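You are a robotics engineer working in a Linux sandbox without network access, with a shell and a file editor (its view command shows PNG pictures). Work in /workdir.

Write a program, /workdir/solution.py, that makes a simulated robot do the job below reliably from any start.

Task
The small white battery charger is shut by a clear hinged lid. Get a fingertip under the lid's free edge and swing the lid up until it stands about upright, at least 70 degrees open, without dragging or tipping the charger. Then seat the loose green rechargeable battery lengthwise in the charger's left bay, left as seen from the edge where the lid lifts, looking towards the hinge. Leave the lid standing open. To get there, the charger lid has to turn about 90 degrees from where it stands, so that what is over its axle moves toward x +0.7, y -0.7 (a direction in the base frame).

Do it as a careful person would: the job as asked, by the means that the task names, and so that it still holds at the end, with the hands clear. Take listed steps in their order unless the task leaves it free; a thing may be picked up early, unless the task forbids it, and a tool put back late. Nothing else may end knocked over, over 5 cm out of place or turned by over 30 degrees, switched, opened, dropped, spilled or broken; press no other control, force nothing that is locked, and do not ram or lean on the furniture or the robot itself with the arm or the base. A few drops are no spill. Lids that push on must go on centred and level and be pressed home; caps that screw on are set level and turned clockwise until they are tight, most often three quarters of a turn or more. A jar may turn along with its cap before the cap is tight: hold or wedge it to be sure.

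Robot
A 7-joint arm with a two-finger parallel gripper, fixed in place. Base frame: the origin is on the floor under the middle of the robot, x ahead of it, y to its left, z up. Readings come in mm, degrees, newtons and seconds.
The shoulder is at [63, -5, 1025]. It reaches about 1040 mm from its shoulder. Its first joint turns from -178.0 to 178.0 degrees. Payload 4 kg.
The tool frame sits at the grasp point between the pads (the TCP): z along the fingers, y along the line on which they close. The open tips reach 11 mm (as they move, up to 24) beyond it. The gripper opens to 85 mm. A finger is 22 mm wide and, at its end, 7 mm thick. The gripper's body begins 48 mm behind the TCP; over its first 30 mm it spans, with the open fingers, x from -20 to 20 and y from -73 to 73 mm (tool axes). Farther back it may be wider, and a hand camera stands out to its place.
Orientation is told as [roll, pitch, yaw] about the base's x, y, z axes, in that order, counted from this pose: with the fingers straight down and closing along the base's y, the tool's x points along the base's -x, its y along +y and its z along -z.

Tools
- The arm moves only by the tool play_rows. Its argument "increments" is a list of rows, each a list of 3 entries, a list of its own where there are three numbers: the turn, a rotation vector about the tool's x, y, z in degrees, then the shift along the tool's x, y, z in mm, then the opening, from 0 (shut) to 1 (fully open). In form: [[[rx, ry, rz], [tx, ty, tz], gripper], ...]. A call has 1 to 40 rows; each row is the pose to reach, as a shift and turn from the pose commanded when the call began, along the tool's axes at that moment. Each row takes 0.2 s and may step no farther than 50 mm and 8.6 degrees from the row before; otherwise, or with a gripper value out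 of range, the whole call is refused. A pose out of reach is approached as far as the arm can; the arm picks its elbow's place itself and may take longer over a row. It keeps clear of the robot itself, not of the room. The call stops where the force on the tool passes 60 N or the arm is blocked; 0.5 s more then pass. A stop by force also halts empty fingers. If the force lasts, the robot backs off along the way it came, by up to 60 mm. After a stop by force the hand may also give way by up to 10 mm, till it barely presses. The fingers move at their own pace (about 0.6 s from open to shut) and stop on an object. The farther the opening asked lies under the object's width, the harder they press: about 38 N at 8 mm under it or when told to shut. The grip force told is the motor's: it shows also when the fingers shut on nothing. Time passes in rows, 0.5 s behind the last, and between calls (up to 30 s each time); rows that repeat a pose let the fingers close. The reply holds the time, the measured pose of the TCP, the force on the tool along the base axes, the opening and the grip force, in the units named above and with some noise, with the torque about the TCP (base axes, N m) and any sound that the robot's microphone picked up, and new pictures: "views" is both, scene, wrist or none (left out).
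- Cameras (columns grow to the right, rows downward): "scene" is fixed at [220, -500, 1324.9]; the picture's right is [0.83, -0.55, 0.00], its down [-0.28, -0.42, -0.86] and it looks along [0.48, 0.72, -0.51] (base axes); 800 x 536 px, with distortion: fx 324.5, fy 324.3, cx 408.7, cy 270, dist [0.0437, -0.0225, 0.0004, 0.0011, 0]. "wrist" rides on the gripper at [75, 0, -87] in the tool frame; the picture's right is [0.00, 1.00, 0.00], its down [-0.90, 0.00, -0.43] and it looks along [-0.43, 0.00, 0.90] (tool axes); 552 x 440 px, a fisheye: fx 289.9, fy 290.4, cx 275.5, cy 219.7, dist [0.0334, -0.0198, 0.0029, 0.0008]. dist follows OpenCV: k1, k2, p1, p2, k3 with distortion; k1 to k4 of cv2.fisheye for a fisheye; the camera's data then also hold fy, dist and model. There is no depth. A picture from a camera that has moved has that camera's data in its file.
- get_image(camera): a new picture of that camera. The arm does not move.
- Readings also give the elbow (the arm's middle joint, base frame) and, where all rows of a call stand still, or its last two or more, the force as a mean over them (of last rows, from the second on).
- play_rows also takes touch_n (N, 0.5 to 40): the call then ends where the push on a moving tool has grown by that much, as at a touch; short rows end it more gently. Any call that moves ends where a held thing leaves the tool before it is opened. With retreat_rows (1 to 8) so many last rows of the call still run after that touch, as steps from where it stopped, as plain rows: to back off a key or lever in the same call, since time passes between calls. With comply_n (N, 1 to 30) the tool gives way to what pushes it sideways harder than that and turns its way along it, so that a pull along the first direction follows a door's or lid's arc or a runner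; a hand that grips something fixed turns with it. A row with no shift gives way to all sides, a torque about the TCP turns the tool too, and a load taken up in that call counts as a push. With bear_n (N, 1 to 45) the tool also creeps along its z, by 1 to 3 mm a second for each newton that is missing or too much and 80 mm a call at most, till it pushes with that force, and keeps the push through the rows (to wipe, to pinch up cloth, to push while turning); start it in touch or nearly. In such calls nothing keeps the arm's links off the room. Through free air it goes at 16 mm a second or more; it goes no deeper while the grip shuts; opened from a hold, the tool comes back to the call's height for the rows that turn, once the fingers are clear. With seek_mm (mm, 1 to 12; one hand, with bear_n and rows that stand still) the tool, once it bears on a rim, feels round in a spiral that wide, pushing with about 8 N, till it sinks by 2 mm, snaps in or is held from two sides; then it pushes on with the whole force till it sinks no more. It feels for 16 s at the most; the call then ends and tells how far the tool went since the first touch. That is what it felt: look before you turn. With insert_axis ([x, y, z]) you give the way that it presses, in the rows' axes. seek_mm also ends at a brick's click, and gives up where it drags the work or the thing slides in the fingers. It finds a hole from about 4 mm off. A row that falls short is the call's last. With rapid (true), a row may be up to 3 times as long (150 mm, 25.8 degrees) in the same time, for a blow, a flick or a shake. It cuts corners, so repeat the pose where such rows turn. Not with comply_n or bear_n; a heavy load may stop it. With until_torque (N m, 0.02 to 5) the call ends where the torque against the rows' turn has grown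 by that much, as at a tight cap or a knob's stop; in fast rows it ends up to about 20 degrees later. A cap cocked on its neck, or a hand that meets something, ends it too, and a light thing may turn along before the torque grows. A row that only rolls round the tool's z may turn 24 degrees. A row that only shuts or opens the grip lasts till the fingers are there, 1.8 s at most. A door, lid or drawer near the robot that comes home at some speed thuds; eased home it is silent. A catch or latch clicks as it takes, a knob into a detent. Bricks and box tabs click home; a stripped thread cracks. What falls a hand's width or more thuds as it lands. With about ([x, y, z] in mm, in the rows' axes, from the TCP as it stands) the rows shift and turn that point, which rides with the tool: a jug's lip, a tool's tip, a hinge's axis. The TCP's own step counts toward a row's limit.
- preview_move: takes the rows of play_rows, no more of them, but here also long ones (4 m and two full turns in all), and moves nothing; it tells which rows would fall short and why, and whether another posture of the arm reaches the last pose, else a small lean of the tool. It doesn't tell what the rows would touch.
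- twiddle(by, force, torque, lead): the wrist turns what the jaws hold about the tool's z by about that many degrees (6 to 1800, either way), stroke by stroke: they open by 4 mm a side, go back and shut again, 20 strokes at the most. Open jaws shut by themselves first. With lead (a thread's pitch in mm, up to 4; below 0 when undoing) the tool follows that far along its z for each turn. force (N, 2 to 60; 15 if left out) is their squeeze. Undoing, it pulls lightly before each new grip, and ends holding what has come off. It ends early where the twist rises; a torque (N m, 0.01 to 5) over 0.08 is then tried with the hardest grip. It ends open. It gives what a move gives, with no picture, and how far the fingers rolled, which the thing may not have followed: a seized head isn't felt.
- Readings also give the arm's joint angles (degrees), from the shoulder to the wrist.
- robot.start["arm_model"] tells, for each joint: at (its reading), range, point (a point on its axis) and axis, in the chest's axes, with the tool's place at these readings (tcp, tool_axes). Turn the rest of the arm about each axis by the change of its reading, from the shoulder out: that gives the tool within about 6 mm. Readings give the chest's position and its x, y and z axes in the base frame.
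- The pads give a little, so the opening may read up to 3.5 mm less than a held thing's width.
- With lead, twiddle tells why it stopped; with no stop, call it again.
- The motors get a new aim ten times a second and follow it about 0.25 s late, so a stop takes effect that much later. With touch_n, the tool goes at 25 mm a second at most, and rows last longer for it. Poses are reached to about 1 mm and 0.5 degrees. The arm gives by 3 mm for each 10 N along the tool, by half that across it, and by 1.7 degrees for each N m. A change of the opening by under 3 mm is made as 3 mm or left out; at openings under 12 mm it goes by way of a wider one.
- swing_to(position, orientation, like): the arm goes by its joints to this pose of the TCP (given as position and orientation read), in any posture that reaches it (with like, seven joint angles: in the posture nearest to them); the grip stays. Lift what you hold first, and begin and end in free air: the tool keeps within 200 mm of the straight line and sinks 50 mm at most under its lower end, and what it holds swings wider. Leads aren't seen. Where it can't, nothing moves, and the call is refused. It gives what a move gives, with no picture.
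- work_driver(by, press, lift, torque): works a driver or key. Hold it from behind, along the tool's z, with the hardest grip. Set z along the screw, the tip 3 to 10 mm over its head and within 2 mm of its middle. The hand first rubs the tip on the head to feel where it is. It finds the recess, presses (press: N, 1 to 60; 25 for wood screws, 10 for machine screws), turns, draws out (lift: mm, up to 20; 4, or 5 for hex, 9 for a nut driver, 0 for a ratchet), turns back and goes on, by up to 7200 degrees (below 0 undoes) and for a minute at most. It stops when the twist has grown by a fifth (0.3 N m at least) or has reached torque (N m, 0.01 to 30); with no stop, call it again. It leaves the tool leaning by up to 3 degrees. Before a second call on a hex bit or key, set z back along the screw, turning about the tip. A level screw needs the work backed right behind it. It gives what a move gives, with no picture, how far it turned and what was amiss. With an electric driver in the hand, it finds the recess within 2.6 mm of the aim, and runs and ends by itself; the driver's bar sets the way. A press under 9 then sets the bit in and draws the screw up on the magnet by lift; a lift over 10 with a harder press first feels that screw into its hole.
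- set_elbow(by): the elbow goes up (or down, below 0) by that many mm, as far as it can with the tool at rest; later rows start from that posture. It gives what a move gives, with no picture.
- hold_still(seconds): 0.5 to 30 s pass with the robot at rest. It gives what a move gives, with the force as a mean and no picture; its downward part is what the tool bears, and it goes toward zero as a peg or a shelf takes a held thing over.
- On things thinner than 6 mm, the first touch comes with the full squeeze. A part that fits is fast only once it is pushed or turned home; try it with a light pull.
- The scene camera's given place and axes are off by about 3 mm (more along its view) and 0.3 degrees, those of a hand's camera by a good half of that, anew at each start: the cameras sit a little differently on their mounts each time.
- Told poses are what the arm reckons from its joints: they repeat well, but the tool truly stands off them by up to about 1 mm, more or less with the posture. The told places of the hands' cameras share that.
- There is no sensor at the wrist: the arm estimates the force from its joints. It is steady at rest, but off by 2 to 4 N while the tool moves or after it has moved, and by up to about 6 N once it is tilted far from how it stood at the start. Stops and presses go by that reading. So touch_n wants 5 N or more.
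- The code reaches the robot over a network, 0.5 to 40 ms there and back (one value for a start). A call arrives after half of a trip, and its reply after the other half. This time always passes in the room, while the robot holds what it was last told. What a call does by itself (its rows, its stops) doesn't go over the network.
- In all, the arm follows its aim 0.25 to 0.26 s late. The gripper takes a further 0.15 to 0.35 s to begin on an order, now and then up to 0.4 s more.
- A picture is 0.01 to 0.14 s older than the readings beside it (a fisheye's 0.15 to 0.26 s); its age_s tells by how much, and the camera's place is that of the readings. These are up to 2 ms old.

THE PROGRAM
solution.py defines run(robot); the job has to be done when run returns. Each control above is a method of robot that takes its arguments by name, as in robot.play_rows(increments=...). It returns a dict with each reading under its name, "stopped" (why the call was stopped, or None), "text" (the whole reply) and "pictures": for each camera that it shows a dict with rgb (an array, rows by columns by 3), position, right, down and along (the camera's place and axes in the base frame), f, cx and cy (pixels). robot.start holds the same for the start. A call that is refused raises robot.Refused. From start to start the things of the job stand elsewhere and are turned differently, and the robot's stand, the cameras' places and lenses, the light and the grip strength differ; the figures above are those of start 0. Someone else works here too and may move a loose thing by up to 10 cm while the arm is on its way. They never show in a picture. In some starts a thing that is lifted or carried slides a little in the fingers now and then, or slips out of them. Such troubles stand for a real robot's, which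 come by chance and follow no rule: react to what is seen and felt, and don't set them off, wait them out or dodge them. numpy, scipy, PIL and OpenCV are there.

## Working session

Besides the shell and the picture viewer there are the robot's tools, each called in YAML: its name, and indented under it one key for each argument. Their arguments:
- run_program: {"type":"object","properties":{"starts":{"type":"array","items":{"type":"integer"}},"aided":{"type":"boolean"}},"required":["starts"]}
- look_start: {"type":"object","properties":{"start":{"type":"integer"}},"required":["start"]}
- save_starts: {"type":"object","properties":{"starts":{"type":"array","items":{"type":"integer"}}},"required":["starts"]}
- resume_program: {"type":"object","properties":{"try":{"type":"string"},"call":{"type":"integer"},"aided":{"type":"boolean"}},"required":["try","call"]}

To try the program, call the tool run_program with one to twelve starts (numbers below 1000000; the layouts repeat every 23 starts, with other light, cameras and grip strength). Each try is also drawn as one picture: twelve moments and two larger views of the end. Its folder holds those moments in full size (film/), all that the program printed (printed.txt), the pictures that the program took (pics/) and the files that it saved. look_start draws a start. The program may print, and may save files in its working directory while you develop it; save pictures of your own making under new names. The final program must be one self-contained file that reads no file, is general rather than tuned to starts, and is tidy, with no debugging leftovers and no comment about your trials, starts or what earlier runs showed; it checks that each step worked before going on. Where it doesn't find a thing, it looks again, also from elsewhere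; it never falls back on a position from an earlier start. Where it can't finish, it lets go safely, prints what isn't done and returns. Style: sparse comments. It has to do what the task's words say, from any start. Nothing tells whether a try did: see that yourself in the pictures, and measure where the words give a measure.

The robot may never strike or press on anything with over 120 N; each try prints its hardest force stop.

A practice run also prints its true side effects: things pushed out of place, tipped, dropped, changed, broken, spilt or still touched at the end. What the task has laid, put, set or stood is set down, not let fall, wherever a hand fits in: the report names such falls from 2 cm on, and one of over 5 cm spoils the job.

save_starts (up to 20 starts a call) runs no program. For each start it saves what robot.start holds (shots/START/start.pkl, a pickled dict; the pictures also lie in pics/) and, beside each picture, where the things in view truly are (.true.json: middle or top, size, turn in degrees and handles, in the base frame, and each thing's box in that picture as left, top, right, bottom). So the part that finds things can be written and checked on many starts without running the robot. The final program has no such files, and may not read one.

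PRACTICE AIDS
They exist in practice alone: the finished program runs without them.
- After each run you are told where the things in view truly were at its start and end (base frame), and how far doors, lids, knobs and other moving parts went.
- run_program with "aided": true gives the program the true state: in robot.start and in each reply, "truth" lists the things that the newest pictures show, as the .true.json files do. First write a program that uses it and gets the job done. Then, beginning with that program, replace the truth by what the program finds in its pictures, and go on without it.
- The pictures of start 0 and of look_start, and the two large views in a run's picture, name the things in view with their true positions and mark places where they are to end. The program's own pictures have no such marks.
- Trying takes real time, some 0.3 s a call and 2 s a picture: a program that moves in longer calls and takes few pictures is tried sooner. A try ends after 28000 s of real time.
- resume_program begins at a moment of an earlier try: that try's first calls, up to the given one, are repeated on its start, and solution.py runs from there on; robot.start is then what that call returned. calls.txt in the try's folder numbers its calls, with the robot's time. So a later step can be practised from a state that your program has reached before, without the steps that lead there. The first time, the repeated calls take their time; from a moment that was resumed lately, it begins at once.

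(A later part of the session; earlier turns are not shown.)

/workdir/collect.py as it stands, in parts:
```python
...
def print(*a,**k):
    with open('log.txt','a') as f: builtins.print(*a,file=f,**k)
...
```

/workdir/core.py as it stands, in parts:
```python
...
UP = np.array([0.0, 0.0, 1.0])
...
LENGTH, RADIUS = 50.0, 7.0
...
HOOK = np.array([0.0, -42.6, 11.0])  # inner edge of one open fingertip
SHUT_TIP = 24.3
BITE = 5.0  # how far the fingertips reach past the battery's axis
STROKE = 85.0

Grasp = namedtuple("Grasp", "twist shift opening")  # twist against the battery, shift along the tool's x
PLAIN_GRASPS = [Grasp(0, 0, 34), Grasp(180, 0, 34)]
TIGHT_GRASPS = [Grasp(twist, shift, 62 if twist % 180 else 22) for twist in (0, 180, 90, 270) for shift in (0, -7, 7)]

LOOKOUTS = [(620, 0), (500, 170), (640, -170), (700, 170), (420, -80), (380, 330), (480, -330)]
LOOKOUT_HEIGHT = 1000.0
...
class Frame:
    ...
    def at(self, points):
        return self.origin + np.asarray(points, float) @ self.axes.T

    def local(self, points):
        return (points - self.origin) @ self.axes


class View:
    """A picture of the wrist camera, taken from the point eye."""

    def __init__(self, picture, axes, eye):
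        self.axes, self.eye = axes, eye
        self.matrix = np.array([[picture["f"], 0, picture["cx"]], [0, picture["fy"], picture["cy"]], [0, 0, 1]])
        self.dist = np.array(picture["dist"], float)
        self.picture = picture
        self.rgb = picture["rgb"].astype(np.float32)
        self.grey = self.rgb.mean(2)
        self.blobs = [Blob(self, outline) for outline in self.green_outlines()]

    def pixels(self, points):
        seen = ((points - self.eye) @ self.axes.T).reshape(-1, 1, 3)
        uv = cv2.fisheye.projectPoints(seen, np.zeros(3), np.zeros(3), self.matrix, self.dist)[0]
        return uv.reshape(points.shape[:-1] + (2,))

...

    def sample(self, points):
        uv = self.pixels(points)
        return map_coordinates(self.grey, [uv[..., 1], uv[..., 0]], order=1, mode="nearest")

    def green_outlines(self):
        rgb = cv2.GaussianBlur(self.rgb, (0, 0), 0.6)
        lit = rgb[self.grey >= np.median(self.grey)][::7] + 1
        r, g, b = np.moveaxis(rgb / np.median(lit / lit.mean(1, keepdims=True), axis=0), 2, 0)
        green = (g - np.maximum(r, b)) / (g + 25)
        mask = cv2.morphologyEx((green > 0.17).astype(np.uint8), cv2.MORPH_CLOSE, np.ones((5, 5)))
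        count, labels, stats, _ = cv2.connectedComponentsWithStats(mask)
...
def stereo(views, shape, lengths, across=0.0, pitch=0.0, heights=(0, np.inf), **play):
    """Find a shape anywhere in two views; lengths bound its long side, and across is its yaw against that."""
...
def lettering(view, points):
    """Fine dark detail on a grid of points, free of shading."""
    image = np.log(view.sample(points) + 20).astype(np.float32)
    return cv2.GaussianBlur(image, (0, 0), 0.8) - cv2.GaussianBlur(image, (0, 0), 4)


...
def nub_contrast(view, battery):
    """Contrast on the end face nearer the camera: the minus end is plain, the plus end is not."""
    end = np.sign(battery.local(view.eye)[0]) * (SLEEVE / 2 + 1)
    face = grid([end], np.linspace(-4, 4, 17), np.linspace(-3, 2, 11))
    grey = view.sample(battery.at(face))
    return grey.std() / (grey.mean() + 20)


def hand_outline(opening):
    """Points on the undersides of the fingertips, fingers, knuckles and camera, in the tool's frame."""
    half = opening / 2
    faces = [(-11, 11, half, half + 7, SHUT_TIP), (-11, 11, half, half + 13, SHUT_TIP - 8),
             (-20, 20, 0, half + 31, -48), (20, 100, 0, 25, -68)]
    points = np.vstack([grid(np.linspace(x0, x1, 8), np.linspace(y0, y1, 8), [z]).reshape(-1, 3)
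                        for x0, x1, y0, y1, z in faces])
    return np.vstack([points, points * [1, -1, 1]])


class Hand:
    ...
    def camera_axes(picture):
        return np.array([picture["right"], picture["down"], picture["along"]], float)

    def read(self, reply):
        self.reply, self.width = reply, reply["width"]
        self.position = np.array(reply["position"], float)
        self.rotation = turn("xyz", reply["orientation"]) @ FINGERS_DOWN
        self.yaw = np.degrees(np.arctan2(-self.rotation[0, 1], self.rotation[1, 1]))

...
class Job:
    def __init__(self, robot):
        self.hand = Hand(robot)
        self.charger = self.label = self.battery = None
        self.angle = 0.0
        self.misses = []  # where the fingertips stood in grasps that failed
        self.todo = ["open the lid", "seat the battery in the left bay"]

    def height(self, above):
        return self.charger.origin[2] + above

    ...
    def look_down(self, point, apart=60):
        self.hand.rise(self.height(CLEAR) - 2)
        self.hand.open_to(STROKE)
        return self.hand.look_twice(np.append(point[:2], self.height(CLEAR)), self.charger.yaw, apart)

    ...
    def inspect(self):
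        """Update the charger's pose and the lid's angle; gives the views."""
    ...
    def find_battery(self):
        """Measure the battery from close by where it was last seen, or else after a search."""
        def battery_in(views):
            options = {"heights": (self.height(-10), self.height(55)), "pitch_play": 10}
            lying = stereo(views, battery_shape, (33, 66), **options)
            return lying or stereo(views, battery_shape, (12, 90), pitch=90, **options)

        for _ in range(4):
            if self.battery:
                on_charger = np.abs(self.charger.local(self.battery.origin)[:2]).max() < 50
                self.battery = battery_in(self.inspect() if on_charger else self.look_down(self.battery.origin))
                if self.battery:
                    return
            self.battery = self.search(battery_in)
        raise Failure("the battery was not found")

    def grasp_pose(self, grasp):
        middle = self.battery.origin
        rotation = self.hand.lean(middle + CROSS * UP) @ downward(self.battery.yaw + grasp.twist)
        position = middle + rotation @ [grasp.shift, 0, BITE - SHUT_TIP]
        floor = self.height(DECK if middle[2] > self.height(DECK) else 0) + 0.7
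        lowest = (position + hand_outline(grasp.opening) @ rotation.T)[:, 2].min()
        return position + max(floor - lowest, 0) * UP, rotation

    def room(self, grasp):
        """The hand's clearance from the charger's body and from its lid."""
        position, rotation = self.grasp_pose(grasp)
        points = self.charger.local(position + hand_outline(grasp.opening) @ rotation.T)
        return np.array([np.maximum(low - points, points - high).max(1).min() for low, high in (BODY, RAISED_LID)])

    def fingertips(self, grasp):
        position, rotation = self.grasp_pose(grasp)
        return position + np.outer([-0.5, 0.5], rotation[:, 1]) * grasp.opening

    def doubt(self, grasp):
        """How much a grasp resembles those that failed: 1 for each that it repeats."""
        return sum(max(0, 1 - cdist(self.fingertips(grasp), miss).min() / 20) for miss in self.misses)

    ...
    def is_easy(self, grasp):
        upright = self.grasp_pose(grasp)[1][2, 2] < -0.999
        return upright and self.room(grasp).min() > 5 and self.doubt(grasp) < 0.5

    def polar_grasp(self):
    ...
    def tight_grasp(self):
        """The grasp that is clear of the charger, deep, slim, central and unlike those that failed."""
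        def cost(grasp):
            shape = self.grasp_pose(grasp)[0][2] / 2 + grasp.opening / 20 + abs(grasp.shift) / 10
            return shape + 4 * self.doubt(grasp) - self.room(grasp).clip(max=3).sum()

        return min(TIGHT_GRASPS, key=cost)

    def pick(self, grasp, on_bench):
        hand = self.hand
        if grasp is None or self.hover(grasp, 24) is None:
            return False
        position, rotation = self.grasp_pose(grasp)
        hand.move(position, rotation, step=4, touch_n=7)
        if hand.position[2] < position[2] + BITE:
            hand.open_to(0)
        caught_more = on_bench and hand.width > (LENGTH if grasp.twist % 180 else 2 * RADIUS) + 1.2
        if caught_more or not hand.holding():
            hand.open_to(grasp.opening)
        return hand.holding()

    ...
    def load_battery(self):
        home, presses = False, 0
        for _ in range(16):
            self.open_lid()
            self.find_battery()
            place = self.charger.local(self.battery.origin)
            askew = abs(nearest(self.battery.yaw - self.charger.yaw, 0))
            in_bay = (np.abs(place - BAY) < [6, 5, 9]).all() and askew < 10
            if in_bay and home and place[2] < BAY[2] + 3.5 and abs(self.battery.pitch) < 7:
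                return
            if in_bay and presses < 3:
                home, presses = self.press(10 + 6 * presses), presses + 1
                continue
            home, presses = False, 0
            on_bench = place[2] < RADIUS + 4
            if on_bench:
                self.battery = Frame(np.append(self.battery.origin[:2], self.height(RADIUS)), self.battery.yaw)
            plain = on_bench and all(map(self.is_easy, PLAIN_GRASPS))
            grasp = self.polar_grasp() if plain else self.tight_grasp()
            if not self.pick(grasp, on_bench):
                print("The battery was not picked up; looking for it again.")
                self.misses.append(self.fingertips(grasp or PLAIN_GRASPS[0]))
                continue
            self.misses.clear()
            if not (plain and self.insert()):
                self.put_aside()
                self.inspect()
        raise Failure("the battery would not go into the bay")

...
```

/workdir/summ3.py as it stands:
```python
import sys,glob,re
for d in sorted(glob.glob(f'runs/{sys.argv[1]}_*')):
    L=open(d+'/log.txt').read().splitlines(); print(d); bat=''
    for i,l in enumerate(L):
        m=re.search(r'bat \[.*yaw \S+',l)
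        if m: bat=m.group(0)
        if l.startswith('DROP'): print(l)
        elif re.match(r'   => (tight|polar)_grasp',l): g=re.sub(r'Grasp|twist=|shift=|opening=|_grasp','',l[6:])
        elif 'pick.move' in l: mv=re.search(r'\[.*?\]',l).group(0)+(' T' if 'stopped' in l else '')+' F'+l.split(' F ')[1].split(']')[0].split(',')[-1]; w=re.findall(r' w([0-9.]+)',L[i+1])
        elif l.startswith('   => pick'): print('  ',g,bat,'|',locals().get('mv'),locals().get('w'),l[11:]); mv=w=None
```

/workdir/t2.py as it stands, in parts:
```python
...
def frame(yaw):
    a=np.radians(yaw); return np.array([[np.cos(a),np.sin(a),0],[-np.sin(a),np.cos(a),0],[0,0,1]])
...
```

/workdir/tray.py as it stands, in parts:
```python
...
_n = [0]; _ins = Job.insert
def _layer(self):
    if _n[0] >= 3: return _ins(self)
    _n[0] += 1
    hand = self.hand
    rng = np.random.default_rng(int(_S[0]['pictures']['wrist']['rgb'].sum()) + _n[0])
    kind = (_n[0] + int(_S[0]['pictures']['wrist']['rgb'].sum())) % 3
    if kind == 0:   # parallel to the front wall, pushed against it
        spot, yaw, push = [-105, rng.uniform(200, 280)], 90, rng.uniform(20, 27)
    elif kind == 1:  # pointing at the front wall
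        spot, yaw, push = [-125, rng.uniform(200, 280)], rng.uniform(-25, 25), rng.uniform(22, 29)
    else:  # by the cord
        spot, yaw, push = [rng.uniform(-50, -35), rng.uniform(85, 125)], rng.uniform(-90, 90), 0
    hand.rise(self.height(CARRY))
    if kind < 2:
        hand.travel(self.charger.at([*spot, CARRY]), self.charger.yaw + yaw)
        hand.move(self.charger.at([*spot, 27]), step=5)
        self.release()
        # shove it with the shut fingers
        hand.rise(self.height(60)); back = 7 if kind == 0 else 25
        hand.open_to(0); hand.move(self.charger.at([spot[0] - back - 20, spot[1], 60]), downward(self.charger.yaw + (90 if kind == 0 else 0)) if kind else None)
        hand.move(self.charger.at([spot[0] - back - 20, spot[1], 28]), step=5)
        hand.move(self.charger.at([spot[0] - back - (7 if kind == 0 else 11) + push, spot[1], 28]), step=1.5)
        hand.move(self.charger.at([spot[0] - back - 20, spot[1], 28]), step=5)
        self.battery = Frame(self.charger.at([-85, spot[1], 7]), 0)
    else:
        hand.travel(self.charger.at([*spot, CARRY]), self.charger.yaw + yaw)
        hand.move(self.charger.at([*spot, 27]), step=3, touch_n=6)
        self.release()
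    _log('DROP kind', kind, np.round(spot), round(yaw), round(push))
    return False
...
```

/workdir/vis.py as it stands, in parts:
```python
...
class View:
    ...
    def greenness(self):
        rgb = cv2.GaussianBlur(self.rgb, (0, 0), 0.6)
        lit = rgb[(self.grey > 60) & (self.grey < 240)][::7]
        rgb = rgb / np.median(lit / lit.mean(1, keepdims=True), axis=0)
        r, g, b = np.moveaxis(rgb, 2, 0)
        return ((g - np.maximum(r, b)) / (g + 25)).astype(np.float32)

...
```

run_program:
  starts: [11,15,19,2]
  aided: true

```text
start 11: the program ran to its end; ended at 565 s after 276 calls; force stops 0; side effects: none; picture: runs/025_start11/film.png
truly, at the start (base frame, mm): charger lid middle [685.0, -56.0, 772.0], turned to -0.0 degrees (shut 0.0, open 105.0); rechargeable battery middle [694.0, 141.0, 747.0], turned -120.0 degrees; first charger bay top [699.0, -44.0, 754.0], turned -135.0 degrees; long socket rail switch middle [606.0, -167.0, 784.0], turned to 12.0 degrees (shut -12.0, open 12.0); charger plug middle [659.0, -221.0, 791.0], turned -135.0 degrees
truly, at the end (base frame, mm): charger lid middle [715.0, -86.0, 808.0], turned to 96.9 degrees (shut 0.0, open 105.0); rechargeable battery middle [699.0, -45.0, 761.0], turned -45.0 degrees; first charger bay top [700.0, -44.0, 754.0], turned -135.0 degrees; battery charger middle [683.0, -54.0, 754.0], turned -135.0 degrees; charger cord middle [694.0, -175.0, 793.0]; soldering iron middle [841.0, -120.0, 776.0], turned -45.0 degrees; long socket rail switch middle [606.0, -167.0, 784.0], turned to 12.0 degrees (shut -12.0, open 12.0); charger plug middle [659.0, -221.0, 791.0], turned -135.0 degrees; iron cord middle [854.0, -41.0, 748.0]; alkaline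 battery middle [813.0, 101.0, 751.0], turned -43.0 degrees; iron rest middle [843.0, -121.0, 761.0], turned -135.0 degrees; alkaline battery middle [836.0, 116.0, 751.0], turned -46.0 degrees; fan rotor middle [831.0, -240.0, 820.0], turned to -0.0 degrees (shut 0.0, open 360.0); fan switch middle [798.0, -213.0, 755.0], turned to -12.0 degrees (shut -12.0, open 12.0); fume fan middle [832.0, -243.0, 805.0], turned -170.0 degrees; blue battery tray middle [854.0, 140.0, 751.0], turned -135.0 degrees
truly, parts that move: charger lid turns from 0 (shut) to 105 (open) degrees: -0 at the start, -0 to 96.9 on the way, 96.9 at the end; long socket rail switch turns from -12 (shut) to 12 (open) degrees: 12 at the start, 12 to 12 on the way, 12 at the end; fan rotor turns from 0 (shut) to 360 (open) degrees: -0 at the start, -0 to -0 on the way, -0 at the end; fan switch turns from -12 (shut) to 12 (open) degrees: -12 at the start, -12 to -12 on the way, -12 at the end; sprung charger contact slides from 0 (shut) to 3 (open) mm: -0 at the start, -0 to 1.2 on the way, -0 at the end; test wheel turns from 0 (shut) to 360 (open) degrees: -0 at the start, -0 to -0 on the way, -0 at the end; tester plunger slides from 0 (shut) to 8 (open) mm: -0 at the start, -0 to -0 on the way, -0 at the end
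The battery was not picked up; looking for it again.
The battery was not picked up; looking for it again.
The battery was not picked up; looking for it again.
The battery was not picked up; looking for it again.
Done: the battery is seated and the lid stands 97 degrees open.

start 15: the program ran to its end; ended at 586 s after 285 calls; force stops 0; side effects: none; picture: runs/025_start15/film.png
truly, at the start (base frame, mm): charger lid middle [685.0, -127.0, 772.0], turned to -0.0 degrees (shut 0.0, open 105.0); rechargeable battery middle [689.0, 126.0, 747.0], turned 80.0 degrees; first charger bay top [699.0, -114.0, 754.0], turned -135.0 degrees
truly, at the end (base frame, mm): charger lid middle [715.0, -156.0, 808.0], turned to 96.9 degrees (shut 0.0, open 105.0); rechargeable battery middle [699.0, -115.0, 761.0], turned -45.0 degrees; first charger bay top [699.0, -115.0, 754.0], turned -135.0 degrees; battery charger middle [683.0, -124.0, 754.0], turned -135.0 degrees; charger cord middle [694.0, -245.0, 793.0]; soldering iron middle [841.0, -191.0, 776.0], turned -45.0 degrees; long socket rail switch middle [606.0, -238.0, 784.0], turned to 12.0 degrees (shut -12.0, open 12.0); charger plug middle [659.0, -291.0, 791.0], turned -135.0 degrees; iron cord middle [854.0, -112.0, 748.0]; alkaline battery middle [814.0, 28.0, 751.0], turned -45.0 degrees; iron rest middle [843.0, -192.0, 761.0], turned -135.0 degrees; alkaline battery middle [835.0, 46.0, 751.0], turned -45.0 degrees; fan rotor middle [831.0, -310.0, 820.0], turned to -0.0 degrees (shut 0.0, open 360.0); fan switch middle [798.0, -283.0, 755.0], turned to -12.0 degrees (shut -12.0, open 12.0); fume fan middle [832.0, -314.0, 805.0], turned -170.0 degrees; blue battery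 tray middle [852.0, 66.0, 751.0], turned -135.0 degrees
truly, parts that move: charger lid turns from 0 (shut) to 105 (open) degrees: -0 at the start, -0 to 96.9 on the way, 96.9 at the end; long socket rail switch turns from -12 (shut) to 12 (open) degrees: 12 at the start, 12 to 12 on the way, 12 at the end; fan switch turns from -12 (shut) to 12 (open) degrees: -12 at the start, -12 to -12 on the way, -12 at the end; fan rotor turns from 0 (shut) to 360 (open) degrees: -0 at the start, -0 to -0 on the way, -0 at the end; test wheel turns from 0 (shut) to 360 (open) degrees: -0 at the start, -0 to -0 on the way, -0 at the end; sprung charger contact slides from 0 (shut) to 3 (open) mm: -0 at the start, -0 to 1.2 on the way, -0 at the end; tester plunger slides from 0 (shut) to 8 (open) mm: -0 at the start, -0 to -0 on the way, -0 at the end
The battery slipped out of the fingers.
The battery was not picked up; looking for it again.
The battery slipped out of the fingers.
The battery slipped out of the fingers.
Done: the battery is seated and the lid stands 97 degrees open.

start 19: the program ran to its end; ended at 484 s after 249 calls; force stops 0; side effects: none; picture: runs/025_start19/film.png
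truly, at the start (base frame, mm): charger lid middle [721.0, -91.0, 772.0], turned to -0.0 degrees (shut 0.0, open 105.0); rechargeable battery middle [761.0, 51.0, 747.0], turned -174.0 degrees; first charger bay top [734.0, -79.0, 754.0], turned -135.0 degrees; long socket rail switch middle [641.0, -203.0, 784.0], turned to 12.0 degrees (shut -12.0, open 12.0); charger plug middle [694.0, -256.0, 791.0], turned -135.0 degrees; charger cord middle [729.0, -210.0, 793.0]; battery charger middle [718.0, -88.0, 754.0], turned -135.0 degrees; fan plug middle [759.0, -321.0, 791.0], turned -135.0 degrees; fan cord middle [809.0, -321.0, 811.0]; fan switch middle [833.0, -248.0, 755.0], turned to -12.0 degrees (shut -12.0, open 12.0); soldering iron middle [877.0, -155.0, 776.0], turned -45.0 degrees; fume fan middle [867.0, -278.0, 805.0], turned -170.0 degrees
truly, at the end (base frame, mm): charger lid middle [750.0, -121.0, 808.0], turned to 96.5 degrees (shut 0.0, open 105.0); rechargeable battery middle [734.0, -79.0, 761.0], turned -45.0 degrees; first charger bay top [734.0, -79.0, 754.0], turned -135.0 degrees; battery charger middle [718.0, -88.0, 754.0], turned -135.0 degrees; charger cord middle [729.0, -210.0, 793.0]; soldering iron middle [877.0, -155.0, 776.0], turned -45.0 degrees; long socket rail switch middle [641.0, -203.0, 784.0], turned to 12.0 degrees (shut -12.0, open 12.0); charger plug middle [694.0, -256.0, 791.0], turned -135.0 degrees; iron cord middle [890.0, -76.0, 748.0]; alkaline battery middle [849.0, 65.0, 751.0], turned -45.0 degrees; iron rest middle [878.0, -156.0, 761.0], turned -135.0 degrees; alkaline battery middle [873.0, 79.0, 751.0], turned -45.0 degrees; fan rotor middle [867.0, -275.0, 820.0], turned to -0.0 degrees (shut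 0.0, open 360.0); fan switch middle [833.0, -248.0, 755.0], turned to -12.0 degrees (shut -12.0, open 12.0); fume fan middle [867.0, -278.0, 805.0], turned -170.0 degrees; blue battery tray middle [887.0, 103.0, 751.0], turned -135.0 degrees
truly, parts that move: charger lid turns from 0 (shut) to 105 (open) degrees: -0 at the start, -0 to 96.5 on the way, 96.5 at the end; long socket rail switch turns from -12 (shut) to 12 (open) degrees: 12 at the start, 12 to 12 on the way, 12 at the end; fan switch turns from -12 (shut) to 12 (open) degrees: -12 at the start, -12 to -12 on the way, -12 at the end; fan rotor turns from 0 (shut) to 360 (open) degrees: -0 at the start, -0 to -0 on the way, -0 at the end; sprung charger contact slides from 0 (shut) to 3 (open) mm: -0 at the start, -0 to 1.2 on the way, -0 at the end; test wheel turns from 0 (shut) to 360 (open) degrees: -0 at the start, -0 to -0 on the way, -0 at the end; tester plunger slides from 0 (shut) to 8 (open) mm: -0 at the start, -0 to -0 on the way, -0 at the end
The battery slipped out of the fingers.
Done: the battery is seated and the lid stands 96 degrees open.

start 2: the program ran to its end; ended at 672 s after 322 calls; force stops 0; side effects: alkaline was pushed out of place; alkaline was pushed out of place; picture: runs/025_start2/film.png
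truly, at the start (base frame, mm): charger lid middle [721.0, -91.0, 772.0], turned to -0.0 degrees (shut 0.0, open 105.0); rechargeable battery middle [737.0, 45.0, 747.0], turned 43.0 degrees; first charger bay top [734.0, -79.0, 754.0], turned -135.0 degrees; long socket rail switch middle [641.0, -203.0, 784.0], turned to 12.0 degrees (shut -12.0, open 12.0); charger plug middle [694.0, -256.0, 791.0], turned -135.0 degrees; charger cord middle [729.0, -210.0, 793.0]; fan plug middle [759.0, -321.0, 791.0], turned -135.0 degrees
truly, at the end (base frame, mm): charger lid middle [750.0, -121.0, 808.0], turned to 96.6 degrees (shut 0.0, open 105.0); rechargeable battery middle [836.0, 163.0, 747.0], turned 47.0 degrees; first charger bay top [734.0, -79.0, 754.0], turned -135.0 degrees; alkaline battery middle [903.0, 158.0, 751.0], turned -41.0 degrees; blue battery tray middle [879.0, 118.0, 751.0], turned -133.0 degrees; alkaline battery middle [919.0, 167.0, 751.0], turned -41.0 degrees; battery tester middle [1032.0, 219.0, 753.0], turned -135.0 degrees; test wheel middle [1046.0, 49.0, 790.0], turned to -0.0 degrees (shut 0.0, open 360.0); tester plunger middle [1062.0, 249.0, 759.0], slid to -0.0 (shut 0.0, open 8.0); practice board middle [969.0, -35.0, 744.0], turned -127.0 degrees; iron cord middle [890.0, -76.0, 748.0]; motor test rig middle [1078.0, 53.0, 770.0], turned -135.0 degrees; battery charger middle [718.0, -88.0, 754.0], turned -135.0 degrees; soldering iron middle [877.0, -155.0, 776.0], turned -45.0 degrees; empty tape core middle [1082.0, 325.0, 749.0], turned -135.0 degrees; test lead middle [1102.0, -7.0, 773.0]
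truly, parts that move: charger lid turns from 0 (shut) to 105 (open) degrees: -0 at the start, -0 to 96.6 on the way, 96.6 at the end; long socket rail switch turns from -12 (shut) to 12 (open) degrees: 12 at the start, 12 to 12 on the way, 12 at the end; fan switch turns from -12 (shut) to 12 (open) degrees: -12 at the start, -12 to -12 on the way, -12 at the end; fan rotor turns from 0 (shut) to 360 (open) degrees: -0 at the start, -0 to -0 on the way, -0 at the end; sprung charger contact slides from 0 (shut) to 3 (open) mm: -0 at the start, -0 to -0 on the way, -0 at the end; test wheel turns from 0 (shut) to 360 (open) degrees: -0 at the start, -0 to -0 on the way, -0 at the end; tester plunger slides from 0 (shut) to 8 (open) mm: -0 at the start, -0 to -0 on the way, -0 at the end
The battery was not picked up; looking for it again.
The battery was not picked up; looking for it again.
The battery was not picked up; looking for it again.
The battery was not picked up; looking for it again.
The battery was not picked up; looking for it again.
The battery was not picked up; looking for it again.
The battery was not picked up; looking for it again.
The battery was not picked up; looking for it again.
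The battery was not picked up; looking for it again.
The battery was not picked up; looking for it again.
The battery was not picked up; looking for it again.
Stopped: the battery would not go into the bay. Not done: seat the battery in the left bay.
```

```bash
cd /workdir && python3 summ3.py 025
```

```text
runs/025_start11
   polar (0, 0) bat [-129.4  145.     7. ] yaw -120.0 | [-130.7  144.    26.9] F -0.3 ['14.0'] True
DROP kind 2 [-44. 101.] 4 0
   polar (0, 0) bat [-43.1 101.1   7. ] yaw -42.0 | [-44.2 101.3  26.4] F 0.4 ['14.0'] True
DROP kind 0 [-105.  223.] 90 21
   tight (0, 0) bat [-79.9 227.    7. ] yaw 48.0 | [-81.9 224.2  27.5] F 0.6 ['16.8'] False
   tight (90, 0) bat [-81.3 227.    7. ] yaw 47.0 | [-83.3 225.1  41.9] T F 3.0 [] False
   tight (0, 7) bat [-81.3 227.    7. ] yaw 47.0 | [-83.7 231.6  27.4] F 0.5 ['16.8'] False
   tight (0, -7) bat [-83.5 226.3   7. ] yaw 47.0 | [-85.8 217.8  44.9] T F 0.4 [] False
   tight (90, 7) bat [-83.5 226.3   7. ] yaw 47.0 | [-92.1 224.4  28.5] F 1.2 ['50.3'] True
   polar (0, 0) bat [-123.8   19.1    7. ] yaw 45.0 | [-123.3   18.7   26.1] F -0.1 ['14.0'] True
DROP kind 1 [-125.  279.] 22 28
   tight (0, 0) bat [-96.2 288.5   7. ] yaw -27.0 | [-101.7  284.6   29.4] F -1.5 ['14.4'] True
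   polar (0, 0) bat [-129.4   17.7    7. ] yaw -46.0 | [-129.2   17.9   26.3] F -0.3 ['14.0'] True
runs/025_start15
   polar (180, 0) bat [-171.8  181.7    7. ] yaw 80.0 | [-172.3  180.1   26.2] F 0.9 ['14.0'] True
DROP kind 1 [-125.  267.] -6 26
   tight (0, 0) bat [-97.6 271.5   7. ] yaw -45.0 | [-100.4  268.7   26.9] F -0.3 ['14.5'] True
   tight (0, 0) bat [-103.2  272.9    7. ] yaw -49.0 | [-104.8  269.7   27.2] F 0.8 ['14.0'] True
   polar (0, 0) bat [-130.1   18.4    7. ] yaw -45.0 | [-130.8   18.    26. ] F 1.7 ['14.0'] True
DROP kind 2 [-37. 112.] -83 0
   polar (0, 0) bat [-78.5  70.    7. ] yaw -90.0 | [-79.5  70.1  25.5] F 0.5 ['14.0'] True
DROP kind 0 [-105.  231.] 90 22
   polar (0, 0) bat [-81.3 231.2   7. ] yaw 45.0 | [-81.5 230.1  26.3] F 0.5 ['16.8'] False
   tight (90, 0) bat [-82.7 231.2   7. ] yaw 44.0 | [-83.5 231.   26.9] F 0.0 ['50.0'] True
   polar (180, 0) bat [-126.6   54.4    7. ] yaw -165.0 | [-126.4   54.8   26.2] F 0.6 ['14.0'] True
   polar (0, 0) bat [-88.4  16.3   7. ] yaw -48.0 | [-88.8  16.2  25.9] F 0.5 ['14.0'] True
runs/025_start19
   polar (180, 0) bat [-67.9 128.7   7. ] yaw -174.0 | [-68.1 129.8  26. ] F -2.1 ['14.1'] True
DROP kind 1 [-125.  263.] -17 23
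   tight (0, 0) bat [-100.4  264.5    7. ] yaw -58.0 | [-102.1  261.6   28.9] F 0.2 ['14.1'] True
   polar (0, 0) bat [-129.4   20.5    7. ] yaw -45.0 | [-129.9   21.5   26.9] F -0.9 ['14.1'] True
DROP kind 2 [-45.  86.] -43 0
   tight (0, 0) bat [-44.6  85.6   7. ] yaw -88.0 | [-44.4  86.2  25.7] F -0.2 ['14.1'] True
   tight (0, 0) bat [-44.6  85.6   7. ] yaw -89.0 | [-44.4  86.3  26.6] F -0.1 ['14.4'] True
   polar (0, 0) bat [-129.4   19.1    7. ] yaw -45.0 | [-129.6   20.3   26.5] F -0.9 ['14.1'] True
DROP kind 0 [-105.  242.] 90 25
   polar (0, 0) bat [-118.1   64.3    7. ] yaw -93.0 | [-118.4   65.3   26.2] F -0.8 ['14.1'] True
runs/025_start2
   polar (0, 0) bat [-80.6 107.5   7. ] yaw 43.0 | [-80.7 107.9  26.1] F 2.0 ['14.1'] True
DROP kind 1 [-125.  262.] 6 26
   tight (0, 0) bat [-101.1  266.6    7. ] yaw -41.0 | [-102.5  262.2   29.6] F 0.9 ['14.3'] True
   polar (0, 0) bat [-131.5   17.     7. ] yaw -45.0 | [-131.3   17.7   26.4] F 0.0 ['14.1'] True
DROP kind 2 [-45. 111.] -56 0
   tight (0, 0) bat [-46.  112.4   7. ] yaw -101.0 | [-45.4 112.3  26.2] F -0.2 ['14.1'] True
   polar (0, 0) bat [-130.1   18.4    7. ] yaw -45.0 | [-129.7   18.5   26.7] F -0.4 ['14.1'] True
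DROP kind 0 [-105.  206.] 90 25
   tight (0, 0) bat [-79.2 205.1   7. ] yaw 47.0 | [-78.9 203.   27.5] F 0.8 ['16.7'] False
   tight (90, 0) bat [-81.3 205.8   7. ] yaw 47.0 | [-80.9 205.4  34.7] F 6.1 [] False
   tight (0, 7) bat [-81.3 205.8   7. ] yaw 47.0 | [-82.4 210.8  45.6] T F 3.3 [] False
   tight (0, -7) bat [-81.3 205.8   7. ] yaw 47.0 | [-80.5 197.2  27.6] F -0.1 ['16.7'] False
   tight (90, 7) bat [-82.7 205.8   7. ] yaw 47.0 | [-89.7 203.5  29. ] F -0.3 ['0.0'] False
   tight (0, 0) bat [-82.7 231.2   7. ] yaw 48.0 | [-83.2 228.3  28.2] F 0.7 ['16.7'] False
   tight (0, -7) bat [-85.6 231.2   7. ] yaw 47.0 | [-86.2 220.8  27.9] F 0.8 ['16.7'] False
   tight (0, 7) bat [-87.7 231.9   7. ] yaw 47.0 | [-88.8 235.1  28.5] F 0.0 ['16.7'] False
   tight (0, -7) bat [-89.1 231.9   7. ] yaw 47.0 | [-89.7 222.3  28.2] F 1.7 ['16.7'] False
   tight (90, 7) bat [-91.9 231.9   7. ] yaw 46.0 | [-99.4 229.5  31. ] F 0.3 ['0.0'] False
   tight (0, 0) bat [-91.9 261.6   7. ] yaw 46.0 | [-92.4 256.9  29.1] F 0.8 ['16.7'] False
```

```bash
cd /workdir && python3 - <<'E'
s=open('core.py').read()
def rep(a,b):
    global s
    assert s.count(a)==1,a
    s=s.replace(a,b)
rep('''        self.rgb = picture["rgb"].astype(np.float32)
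        self.grey = self.rgb.mean(2)
''','''        rgb = picture["rgb"].astype(np.float32)
        self.grey, self.green = rgb.mean(2), greenness(rgb)
''')
rep('''    def sample(self, points):
        uv = self.pixels(points)
        return map_coordinates(self.grey, [uv[..., 1], uv[..., 0]], order=1, mode="nearest")

    def green_outlines(self):
        rgb = cv2.GaussianBlur(self.rgb, (0, 0), 0.6)
        lit = rgb[self.grey >= np.median(self.grey)][::7] + 1
        r, g, b = np.moveaxis(rgb / np.median(lit / lit.mean(1, keepdims=True), axis=0), 2, 0)
        green = (g - np.maximum(r, b)) / (g + 25)
        mask''','''    def sample(self, image, points):
        uv = self.pixels(points)
        return map_coordinates(image, [uv[..., 1], uv[..., 0]], order=1, mode="nearest")

    def green_outlines(self):
        green = self.green
        mask''')
rep('''class View:
''','''def greenness(rgb):
    """Above zero for green, near zero for grey and below zero for other colours, whatever the light's cast."""
    grey = rgb.mean(2)
    rgb = cv2.GaussianBlur(rgb, (0, 0), 0.6)
    lit = rgb[grey >= np.median(grey)][::7] + 1
    r, g, b = np.moveaxis(rgb / np.median(lit / lit.mean(1, keepdims=True), axis=0), 2, 0)
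    return (g - np.maximum(r, b)) / (g + 25)


class View:
''')
rep('view.sample(points) + 20','view.sample(view.grey, points) + 20')
rep('view.sample(battery.at(face))','view.sample(view.grey, battery.at(face))')
rep('''        self.charger = self.label = self.battery = None
''','''        self.charger = self.label = self.battery = self.surroundings = None
''')
rep('''                self.battery = battery_in(self.inspect() if on_charger else self.look_down(self.battery.origin))
''','''                self.surroundings = self.inspect() if on_charger else self.look_down(self.battery.origin)
                self.battery = battery_in(self.surroundings)
''')
rep('''    def fingertips(self, grasp):''','''    def crowding(self, grasp):
        """The share of the bench under and round the fingers that other coloured things take up."""
        position, rotation = self.grasp_pose(grasp)
        outline = hand_outline(grasp.opening)
        points = position + (outline[outline[:, 2] > 0] * [1.3, 1.1, 1]) @ rotation.T
        points[:, 2] = self.height(3)
        return np.mean([view.sample(view.green, points) < -0.25 for view in self.surroundings])

    def fingertips(self, grasp):''')
rep('''        return upright and self.room(grasp).min() > 5 and self.doubt(grasp) < 0.5
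''','''        return upright and self.room(grasp).min() > 5 and self.crowding(grasp) < 0.01 and self.doubt(grasp) < 0.5
''')
rep('''        """The grasp that is clear of the charger, deep,''','''        """The grasp that is clear of other things, deep,''')
rep('''            return shape + 4 * self.doubt(grasp) - self''','''            return shape + 30 * self.crowding(grasp) + 4 * self.doubt(grasp) - self''')
rep('''TIGHT_GRASPS = [Grasp(twist, shift, 62 if twist % 180 else 22) for twist in (0, 180, 90, 270) for shift in (0, -7, 7)]
''','''TIGHT_GRASPS = [Grasp(twist, shift, 62 if twist % 180 else 22)
                for twist in (0, 180, 90, 270) for shift in (0, -4, 4, -7, 7)]
''')
open('core.py','w').write(s)
E
awk 'length>120' core.py; grep -n "\.rgb\|sample(" core.py
cat > t14.py <<'E'
# offline: crowding and chosen grasp for every close stereo pair of the harness runs
import pickle,glob,sys,numpy as np
from core import *
class R: start=pickle.load(open('shots/0/start.pkl','rb'))
for d in sorted(glob.glob(f'runs/{sys.argv[1]}_*')):
    S=pickle.load(open(d+'/shots.pkl','rb')); print(d); last=None
    for i in range(len(S)-1):
        a,b=S[i],S[i+1]
        if not a['charger'] or not all(abs(s['pose'][0][2]-865)<8 and s['pose'][2]>80 for s in (a,b)) or not 50<np.linalg.norm(a['pose'][0]-b['pose'][0])<70: continue
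        V=[]
        for s in (a,b):
            p=s['pictures']['wrist']; ax=Hand.camera_axes(p); V.append(View(p,ax,s['pose'][0]+s['mount']@ax))
        j=Job(R); j.charger=Frame(*b['charger']); j.surroundings=V
        bat=stereo(V,battery_shape,(33,66),heights=(j.height(-10),j.height(55)),pitch_play=10)
        if not bat or np.linalg.norm((bat.origin-(a['pose'][0]+b['pose'][0])/2)[:2])>25: continue
        if last is not None and np.linalg.norm(last-bat.origin)<1: continue
        last=bat.origin; j.battery=bat; g=j.tight_grasp()
        print(' ',i,j.charger.local(bat.origin).round(),round(bat.yaw+45),'plain',round(j.crowding(PLAIN_GRASPS[0]),3),j.is_easy(PLAIN_GRASPS[0]),tuple(g),round(j.crowding(g),3))
E
python3 t14.py 025; python3 t14.py 022
```

```text
120:    def sample(self, image, points):
255:    image = np.log(view.sample(view.grey, points) + 20).astype(np.float32)
288:    grey = view.sample(view.grey, battery.at(face))
571:        return np.mean([view.sample(view.green, points) < -0.25 for view in self.surroundings])
runs/025_start11
  13 [-131.  144.    8.] -75 plain 0.0 True (0, 0, 22) 0.0
  20 [-43. 102.   7.] 3 plain 0.0 True (0, 0, 22) 0.0
  27 [-82. 227.   9.] -87 plain 0.5 False (90, 7, 62) 0.0
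  30 [-83. 227.   9.] -88 plain 0.5 False (90, 4, 62) 0.01
  36 [-85. 227.   9.] -88 plain 0.5 False (90, 4, 62) 0.0
  44 [-124.   19.    8.] 90 plain 0.0 True (0, 0, 22) 0.0
  51 [-99. 288.   6.] 19 plain 0.0 False (0, 0, 22) 0.0
  56 [-129.   18.    7.] -1 plain 0.0 True (0, 0, 22) 0.0
runs/025_start15
  13 [-173.  179.    7.] -55 plain 0.0 True (0, 0, 22) 0.0
  20 [-100.  270.    7.] 0 plain 0.0 False (0, 0, 22) 0.0
  25 [-105.  272.    8.] -5 plain 0.0 False (0, 0, 22) 0.0
  30 [-131.   18.    7.] 0 plain 0.0 True (0, 0, 22) 0.0
  44 [-83. 230.  10.] 90 plain 0.484 False (90, -4, 62) 0.0
  49 [-84. 230.  10.] 89 plain 0.42 False (90, 0, 62) 0.0
  54 [-127.   54.    8.] 60 plain 0.0 True (0, 0, 22) 0.0
  61 [-89.  16.   7.] -3 plain 0.0 True (0, 0, 22) 0.0
runs/025_start19
  13 [-68. 129.   8.] 50 plain 0.0 True (0, 0, 22) 0.0
  20 [-99. 265.   6.] -13 plain 0.0 False (0, 0, 22) 0.0
  25 [-129.   22.    5.] 0 plain 0.0 True (0, 0, 22) 0.0
  32 [-45.  86.   7.] -43 plain 0.0 True (0, 0, 22) 0.0
  42 [-129.   20.    6.] 0 plain 0.0 True (0, 0, 22) 0.0
  53 [-119.   65.    7.] -47 plain 0.0 True (0, 0, 22) 0.0
runs/025_start2
  13 [-81. 108.   8.] 86 plain 0.0 True (0, 0, 22) 0.0
  20 [-101.  267.    7.] 3 plain 0.0 False (0, 0, 22) 0.0
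  25 [-132.   18.    7.] 0 plain 0.0 True (0, 0, 22) 0.0
  32 [-46. 113.   7.] -55 plain 0.0 True (0, 0, 22) 0.0
  37 [-130.   19.    7.] 0 plain 0.0 True (0, 0, 22) 0.0
  44 [-79. 206.   8.] -88 plain 0.5 False (90, 0, 62) 0.0
  47 [-81. 205.   9.] -88 plain 0.5 False (90, 4, 62) 0.0
  56 [-82. 206.   8.] -88 plain 0.5 False (90, 4, 62) 0.0
  62 [-85. 232.  10.] -89 plain 0.5 False (90, 4, 62) 0.0
  65 [-88. 232.  10.] -89 plain 0.5 False (90, 7, 62) 0.0
  68 [-89. 232.   9.] -89 plain 0.5 False (90, 4, 62) 0.008
  71 [-92. 232.   9.] -90 plain 0.5 False (90, 7, 62) 0.0
runs/022_start318
  13 [-68. 129.   8.] 50 plain 0.0 True (0, 0, 22) 0.0
runs/022_start321
  15 [-275.   54.    7.] 73 plain 0.0 True (0, 0, 22) 0.0
  22 [-217.   43.    8.] -75 plain 0.0 True (0, 0, 22) 0.0
  29 [-92.  25.   6.] -3 plain 0.0 True (0, 0, 22) 0.0
runs/022_start323
  13 [-222.   38.    6.] 15 plain 0.0 True (0, 0, 22) 0.0
runs/022_start324
  13 [-81. 108.   9.] 87 plain 0.0 True (0, 0, 22) 0.0
runs/022_start325
  13 [-121.  108.    6.] 6 plain 0.0 True (0, 0, 22) 0.0
runs/022_start326
  13 [-208.   25.    7.] -4 plain 0.0 True (0, 0, 22) 0.0
```

```bash
cd /workdir && python3 - <<'E'
s=open('core.py').read()
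def rep(a,b):
    global s
    assert s.count(a)==1,a
    s=s.replace(a,b)
rep('''        """The share of the bench under and round the fingers that other coloured things take up."""
        position, rotation = self.grasp_pose(grasp)
        outline = hand_outline(grasp.opening)
        points = position + (outline[outline[:, 2] > 0] * [1.3, 1.1, 1]) @ rotation.T
        points[:, 2] = self.height(3)
''','''        """The share of the fingertips' way down that other coloured things take up."""
        position, rotation = self.grasp_pose(grasp)
        outline = hand_outline(grasp)
        points = position + 15 * UP + outline[outline[:, 2] > 0] @ rotation.T
''')
rep('''Grasp = namedtuple("Grasp", "twist shift opening")  # twist against the battery, shift along the tool's x
PLAIN_GRASPS = [Grasp(0, 0, 34), Grasp(180, 0, 34)]
TIGHT_GRASPS = [Grasp(twist, shift, 62 if twist % 180 else 22)
''','''# The twist against the battery, the shift along the tool's x, and the fingers' gap before and after.
Grasp = namedtuple("Grasp", "twist shift opening width")
PLAIN_GRASPS = [Grasp(twist, 0, 34, 2 * RADIUS) for twist in (0, 180)]
TIGHT_GRASPS = [Grasp(twist, shift, *((62, LENGTH) if twist % 180 else (22, 2 * RADIUS)))
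''')
rep('''def hand_outline(opening):
    """Points on the undersides of the fingertips, fingers, knuckles and camera, in the tool's frame."""
    half = opening / 2
    faces = [(-11, 11, half, half + 7, SHUT_TIP), (-11, 11, half, half + 13, SHUT_TIP - 8),
''','''def tip_reach(width):
    return SHUT_TIP - (SHUT_TIP - HOOK[2]) * (width / STROKE) ** 3


def hand_outline(grasp):
    """Points on the undersides of the fingertips, fingers, knuckles and camera, in the tool's frame."""
    half, tip = grasp.opening / 2, tip_reach(grasp.width)
    faces = [(-11, 11, half, half + 7, tip), (-11, 11, half, half + 13, tip - 8),
''')
rep('''[grasp.shift, 0, BITE - SHUT_TIP]''','''[grasp.shift, 0, BITE - tip_reach(grasp.width)]''')
s=s.replace('hand_outline(grasp.opening)','hand_outline(grasp)')
rep('''            shape = self.grasp_pose(grasp)[0][2] / 2 + grasp.opening''','''            shape = self.fingertips(grasp)[:, 2].max() / 2 + grasp.opening''')
rep('''        return position + np.outer([-0.5, 0.5], rotation[:, 1]) * grasp.opening
''','''        return position + [[0, side * grasp.opening, tip_reach(grasp.width)] for side in (-0.5, 0.5)] @ rotation.T
''')
rep('''hand.width > (LENGTH if grasp.twist % 180 else 2 * RADIUS) + 1.2''','''hand.width > grasp.width + 1.2''')
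rep('''place[2] < RADIUS + 4''','''place[2] < RADIUS + 6''')
open('core.py','w').write(s)
E
awk 'length>120' core.py; python3 t14.py 025 | grep -v "plain 0.0 True"; python3 t14.py 022 | grep -c "0.0 True";  python3 t14.py 016
```

```text
runs/025_start11
  27 [-82. 227.   9.] -87 plain 0.5 False (90, 7, 62, 50.0) 0.068
  30 [-83. 227.   9.] -88 plain 0.5 False (90, 7, 62, 50.0) 0.072
  36 [-85. 227.   9.] -88 plain 0.5 False (90, 7, 62, 50.0) 0.051
  51 [-99. 288.   6.] 19 plain 0.0 False (0, 0, 22, 14.0) 0.0
runs/025_start15
  20 [-100.  270.    7.] 0 plain 0.0 False (0, 0, 22, 14.0) 0.0
  25 [-105.  272.    8.] -5 plain 0.0 False (0, 0, 22, 14.0) 0.0
  44 [-83. 230.  10.] 90 plain 0.5 False (90, -7, 62, 50.0) 0.02
  49 [-84. 230.  10.] 89 plain 0.5 False (90, -7, 62, 50.0) 0.0
runs/025_start19
  20 [-99. 265.   6.] -13 plain 0.025 False (0, 0, 22, 14.0) 0.006
runs/025_start2
  20 [-101.  267.    7.] 3 plain 0.0 False (0, 0, 22, 14.0) 0.0
  44 [-79. 206.   8.] -88 plain 0.5 False (90, 7, 62, 50.0) 0.021
  47 [-81. 205.   9.] -88 plain 0.498 False (90, 7, 62, 50.0) 0.031
  56 [-82. 206.   8.] -88 plain 0.496 False (90, 7, 62, 50.0) 0.061
  62 [-85. 232.  10.] -89 plain 0.5 False (90, 7, 62, 50.0) 0.146
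  65 [-88. 232.  10.] -89 plain 0.5 False (90, 7, 62, 50.0) 0.164
  68 [-89. 232.   9.] -89 plain 0.498 False (90, 7, 62, 50.0) 0.158
  71 [-92. 232.   9.] -90 plain 0.5 False (90, 7, 62, 50.0) 0.168
8
runs/016_start218
  13 [-130.  146.    8.] -74 plain 0.0 True (0, 0, 22, 14.0) 0.0
  18 [-35.   3.  29.] -6 plain 0.0 False (0, 0, 22, 14.0) 0.0
  25 [-130.   19.    7.] 0 plain 0.0 True (0, 0, 22, 14.0) 0.0
  33 [-9. 17. 30.] 2 plain 0.0 False (0, 0, 22, 14.0) 0.0
  34 [-10.  17.  31.] 1 plain 0.0 False (0, 0, 22, 14.0) 0.0
  40 [-128.   18.    7.] 0 plain 0.0 True (0, 0, 22, 14.0) 0.0
  45 [-26.  -0.  30.] 0 plain 0.0 False (0, 0, 22, 14.0) 0.0
  52 [-129.   18.    6.] 0 plain 0.0 True (0, 0, 22, 14.0) 0.0
runs/016_start219
  13 [-237.   83.    6.] 12 plain 0.0 True (0, 0, 22, 14.0) 0.0
  25 [-130.   17.    6.] 0 plain 0.0 True (0, 0, 22, 14.0) 0.0
  30 [-29.   8.  29.] -6 plain 0.0 False (0, 0, 22, 14.0) 0.0
  37 [-130.   16.    7.] 0 plain 0.0 True (0, 0, 22, 14.0) 0.0
  49 [-130.   17.    7.] -1 plain 0.0 True (0, 0, 22, 14.0) 0.0
runs/016_start220
  13 [-241.  110.    8.] -58 plain 0.0 True (0, 0, 22, 14.0) 0.0
  27 [-93.  17.   7.] -4 plain 0.0 True (0, 0, 22, 14.0) 0.0
  39 [-131.   18.    6.] -1 plain 0.0 True (0, 0, 22, 14.0) 0.0
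runs/016_start221
  13 [-252.  148.    8.] -66 plain 0.0 True (0, 0, 22, 14.0) 0.0
  21 [-3. 14. 26.] 18 plain 0.0 False (0, 0, 22, 14.0) 0.0
  28 [-129.   19.    7.] 0 plain 0.0 True (0, 0, 22, 14.0) 0.0
  40 [-131.   20.    7.] 0 plain 0.0 True (0, 0, 22, 14.0) 0.0
  45 [-9. 13. 26.] 20 plain 0.0 False (0, 0, 22, 14.0) 0.0
  47 [-9. 12. 27.] 21 plain 0.0 False (0, 0, 22, 14.0) 0.0
  52 [-130.   15.    6.] -1 plain 0.0 True (0, 0, 22, 14.0) 0.0
runs/016_start222
  13 [-173.  180.    7.] -55 plain 0.0 True (0, 0, 22, 14.0) 0.0
  18 [ 5. -2. 27.] -1 plain 0.0 False (0, 0, 22, 14.0) 0.0
  23 [ 8. -0. 26.] -2 plain 0.0 False (0, 0, 22, 14.0) 0.0
  30 [-131.   18.    6.] 0 plain 0.0 True (0, 0, 22, 14.0) 0.0
  38 [-1. 16. 28.] -1 plain 0.0 False (0, 0, 22, 14.0) 0.0
  39 [-2. 16. 29.] 0 plain 0.0 False (0, 0, 22, 14.0) 0.0
  45 [-129.   18.    6.] 0 plain 0.0 True (0, 0, 22, 14.0) 0.0
  50 [-29.   4.  29.] -16 plain 0.0 False (0, 0, 22, 14.0) 0.0
  57 [-131.   17.    6.] 0 plain 0.0 True (0, 0, 22, 14.0) 0.0
runs/016_start240
  13 [-156.  103.    8.] 82 plain 0.0 True (0, 0, 22, 14.0) 0.0
  21 [-20.   7.  30.] 1 plain 0.0 False (0, 0, 22, 14.0) 0.0
  23 [-20.   7.  29.] 1 plain 0.0 False (0, 0, 22, 14.0) 0.0
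  28 [-131.   15.    7.] 0 plain 0.0 True (0, 0, 22, 14.0) 0.0
  33 [-12.  22.  31.] -2 plain 0.0 False (0, 0, 22, 14.0) 0.0
  40 [-152.   13.    8.] 1 plain 0.0 True (0, 0, 22, 14.0) 0.0
  45 [ 3. 14. 25.] 15 plain 0.0 False (0, 0, 22, 14.0) 0.0
  52 [-129.   18.    6.] 0 plain 0.0 True (0, 0, 22, 14.0) 0.0
```

```bash
cd /workdir && python3 - <<'E'
t=open('tray.py').read()
t=t.replace("kind = (_n[0] + int(_S[0]['pictures']['wrist']['rgb'].sum())) % 3","kind = 0")
t=t.replace("[-105, rng.uniform(200, 280)], 90, rng.uniform(20, 27)","[-105, rng.uniform(185, 240)], 90 + rng.uniform(-15, 15), rng.uniform(8, 24)")
open('tray0.py','w').write(t)
E
cat core.py devtail.py tray0.py > solution.py
```

```text
(no output)
```

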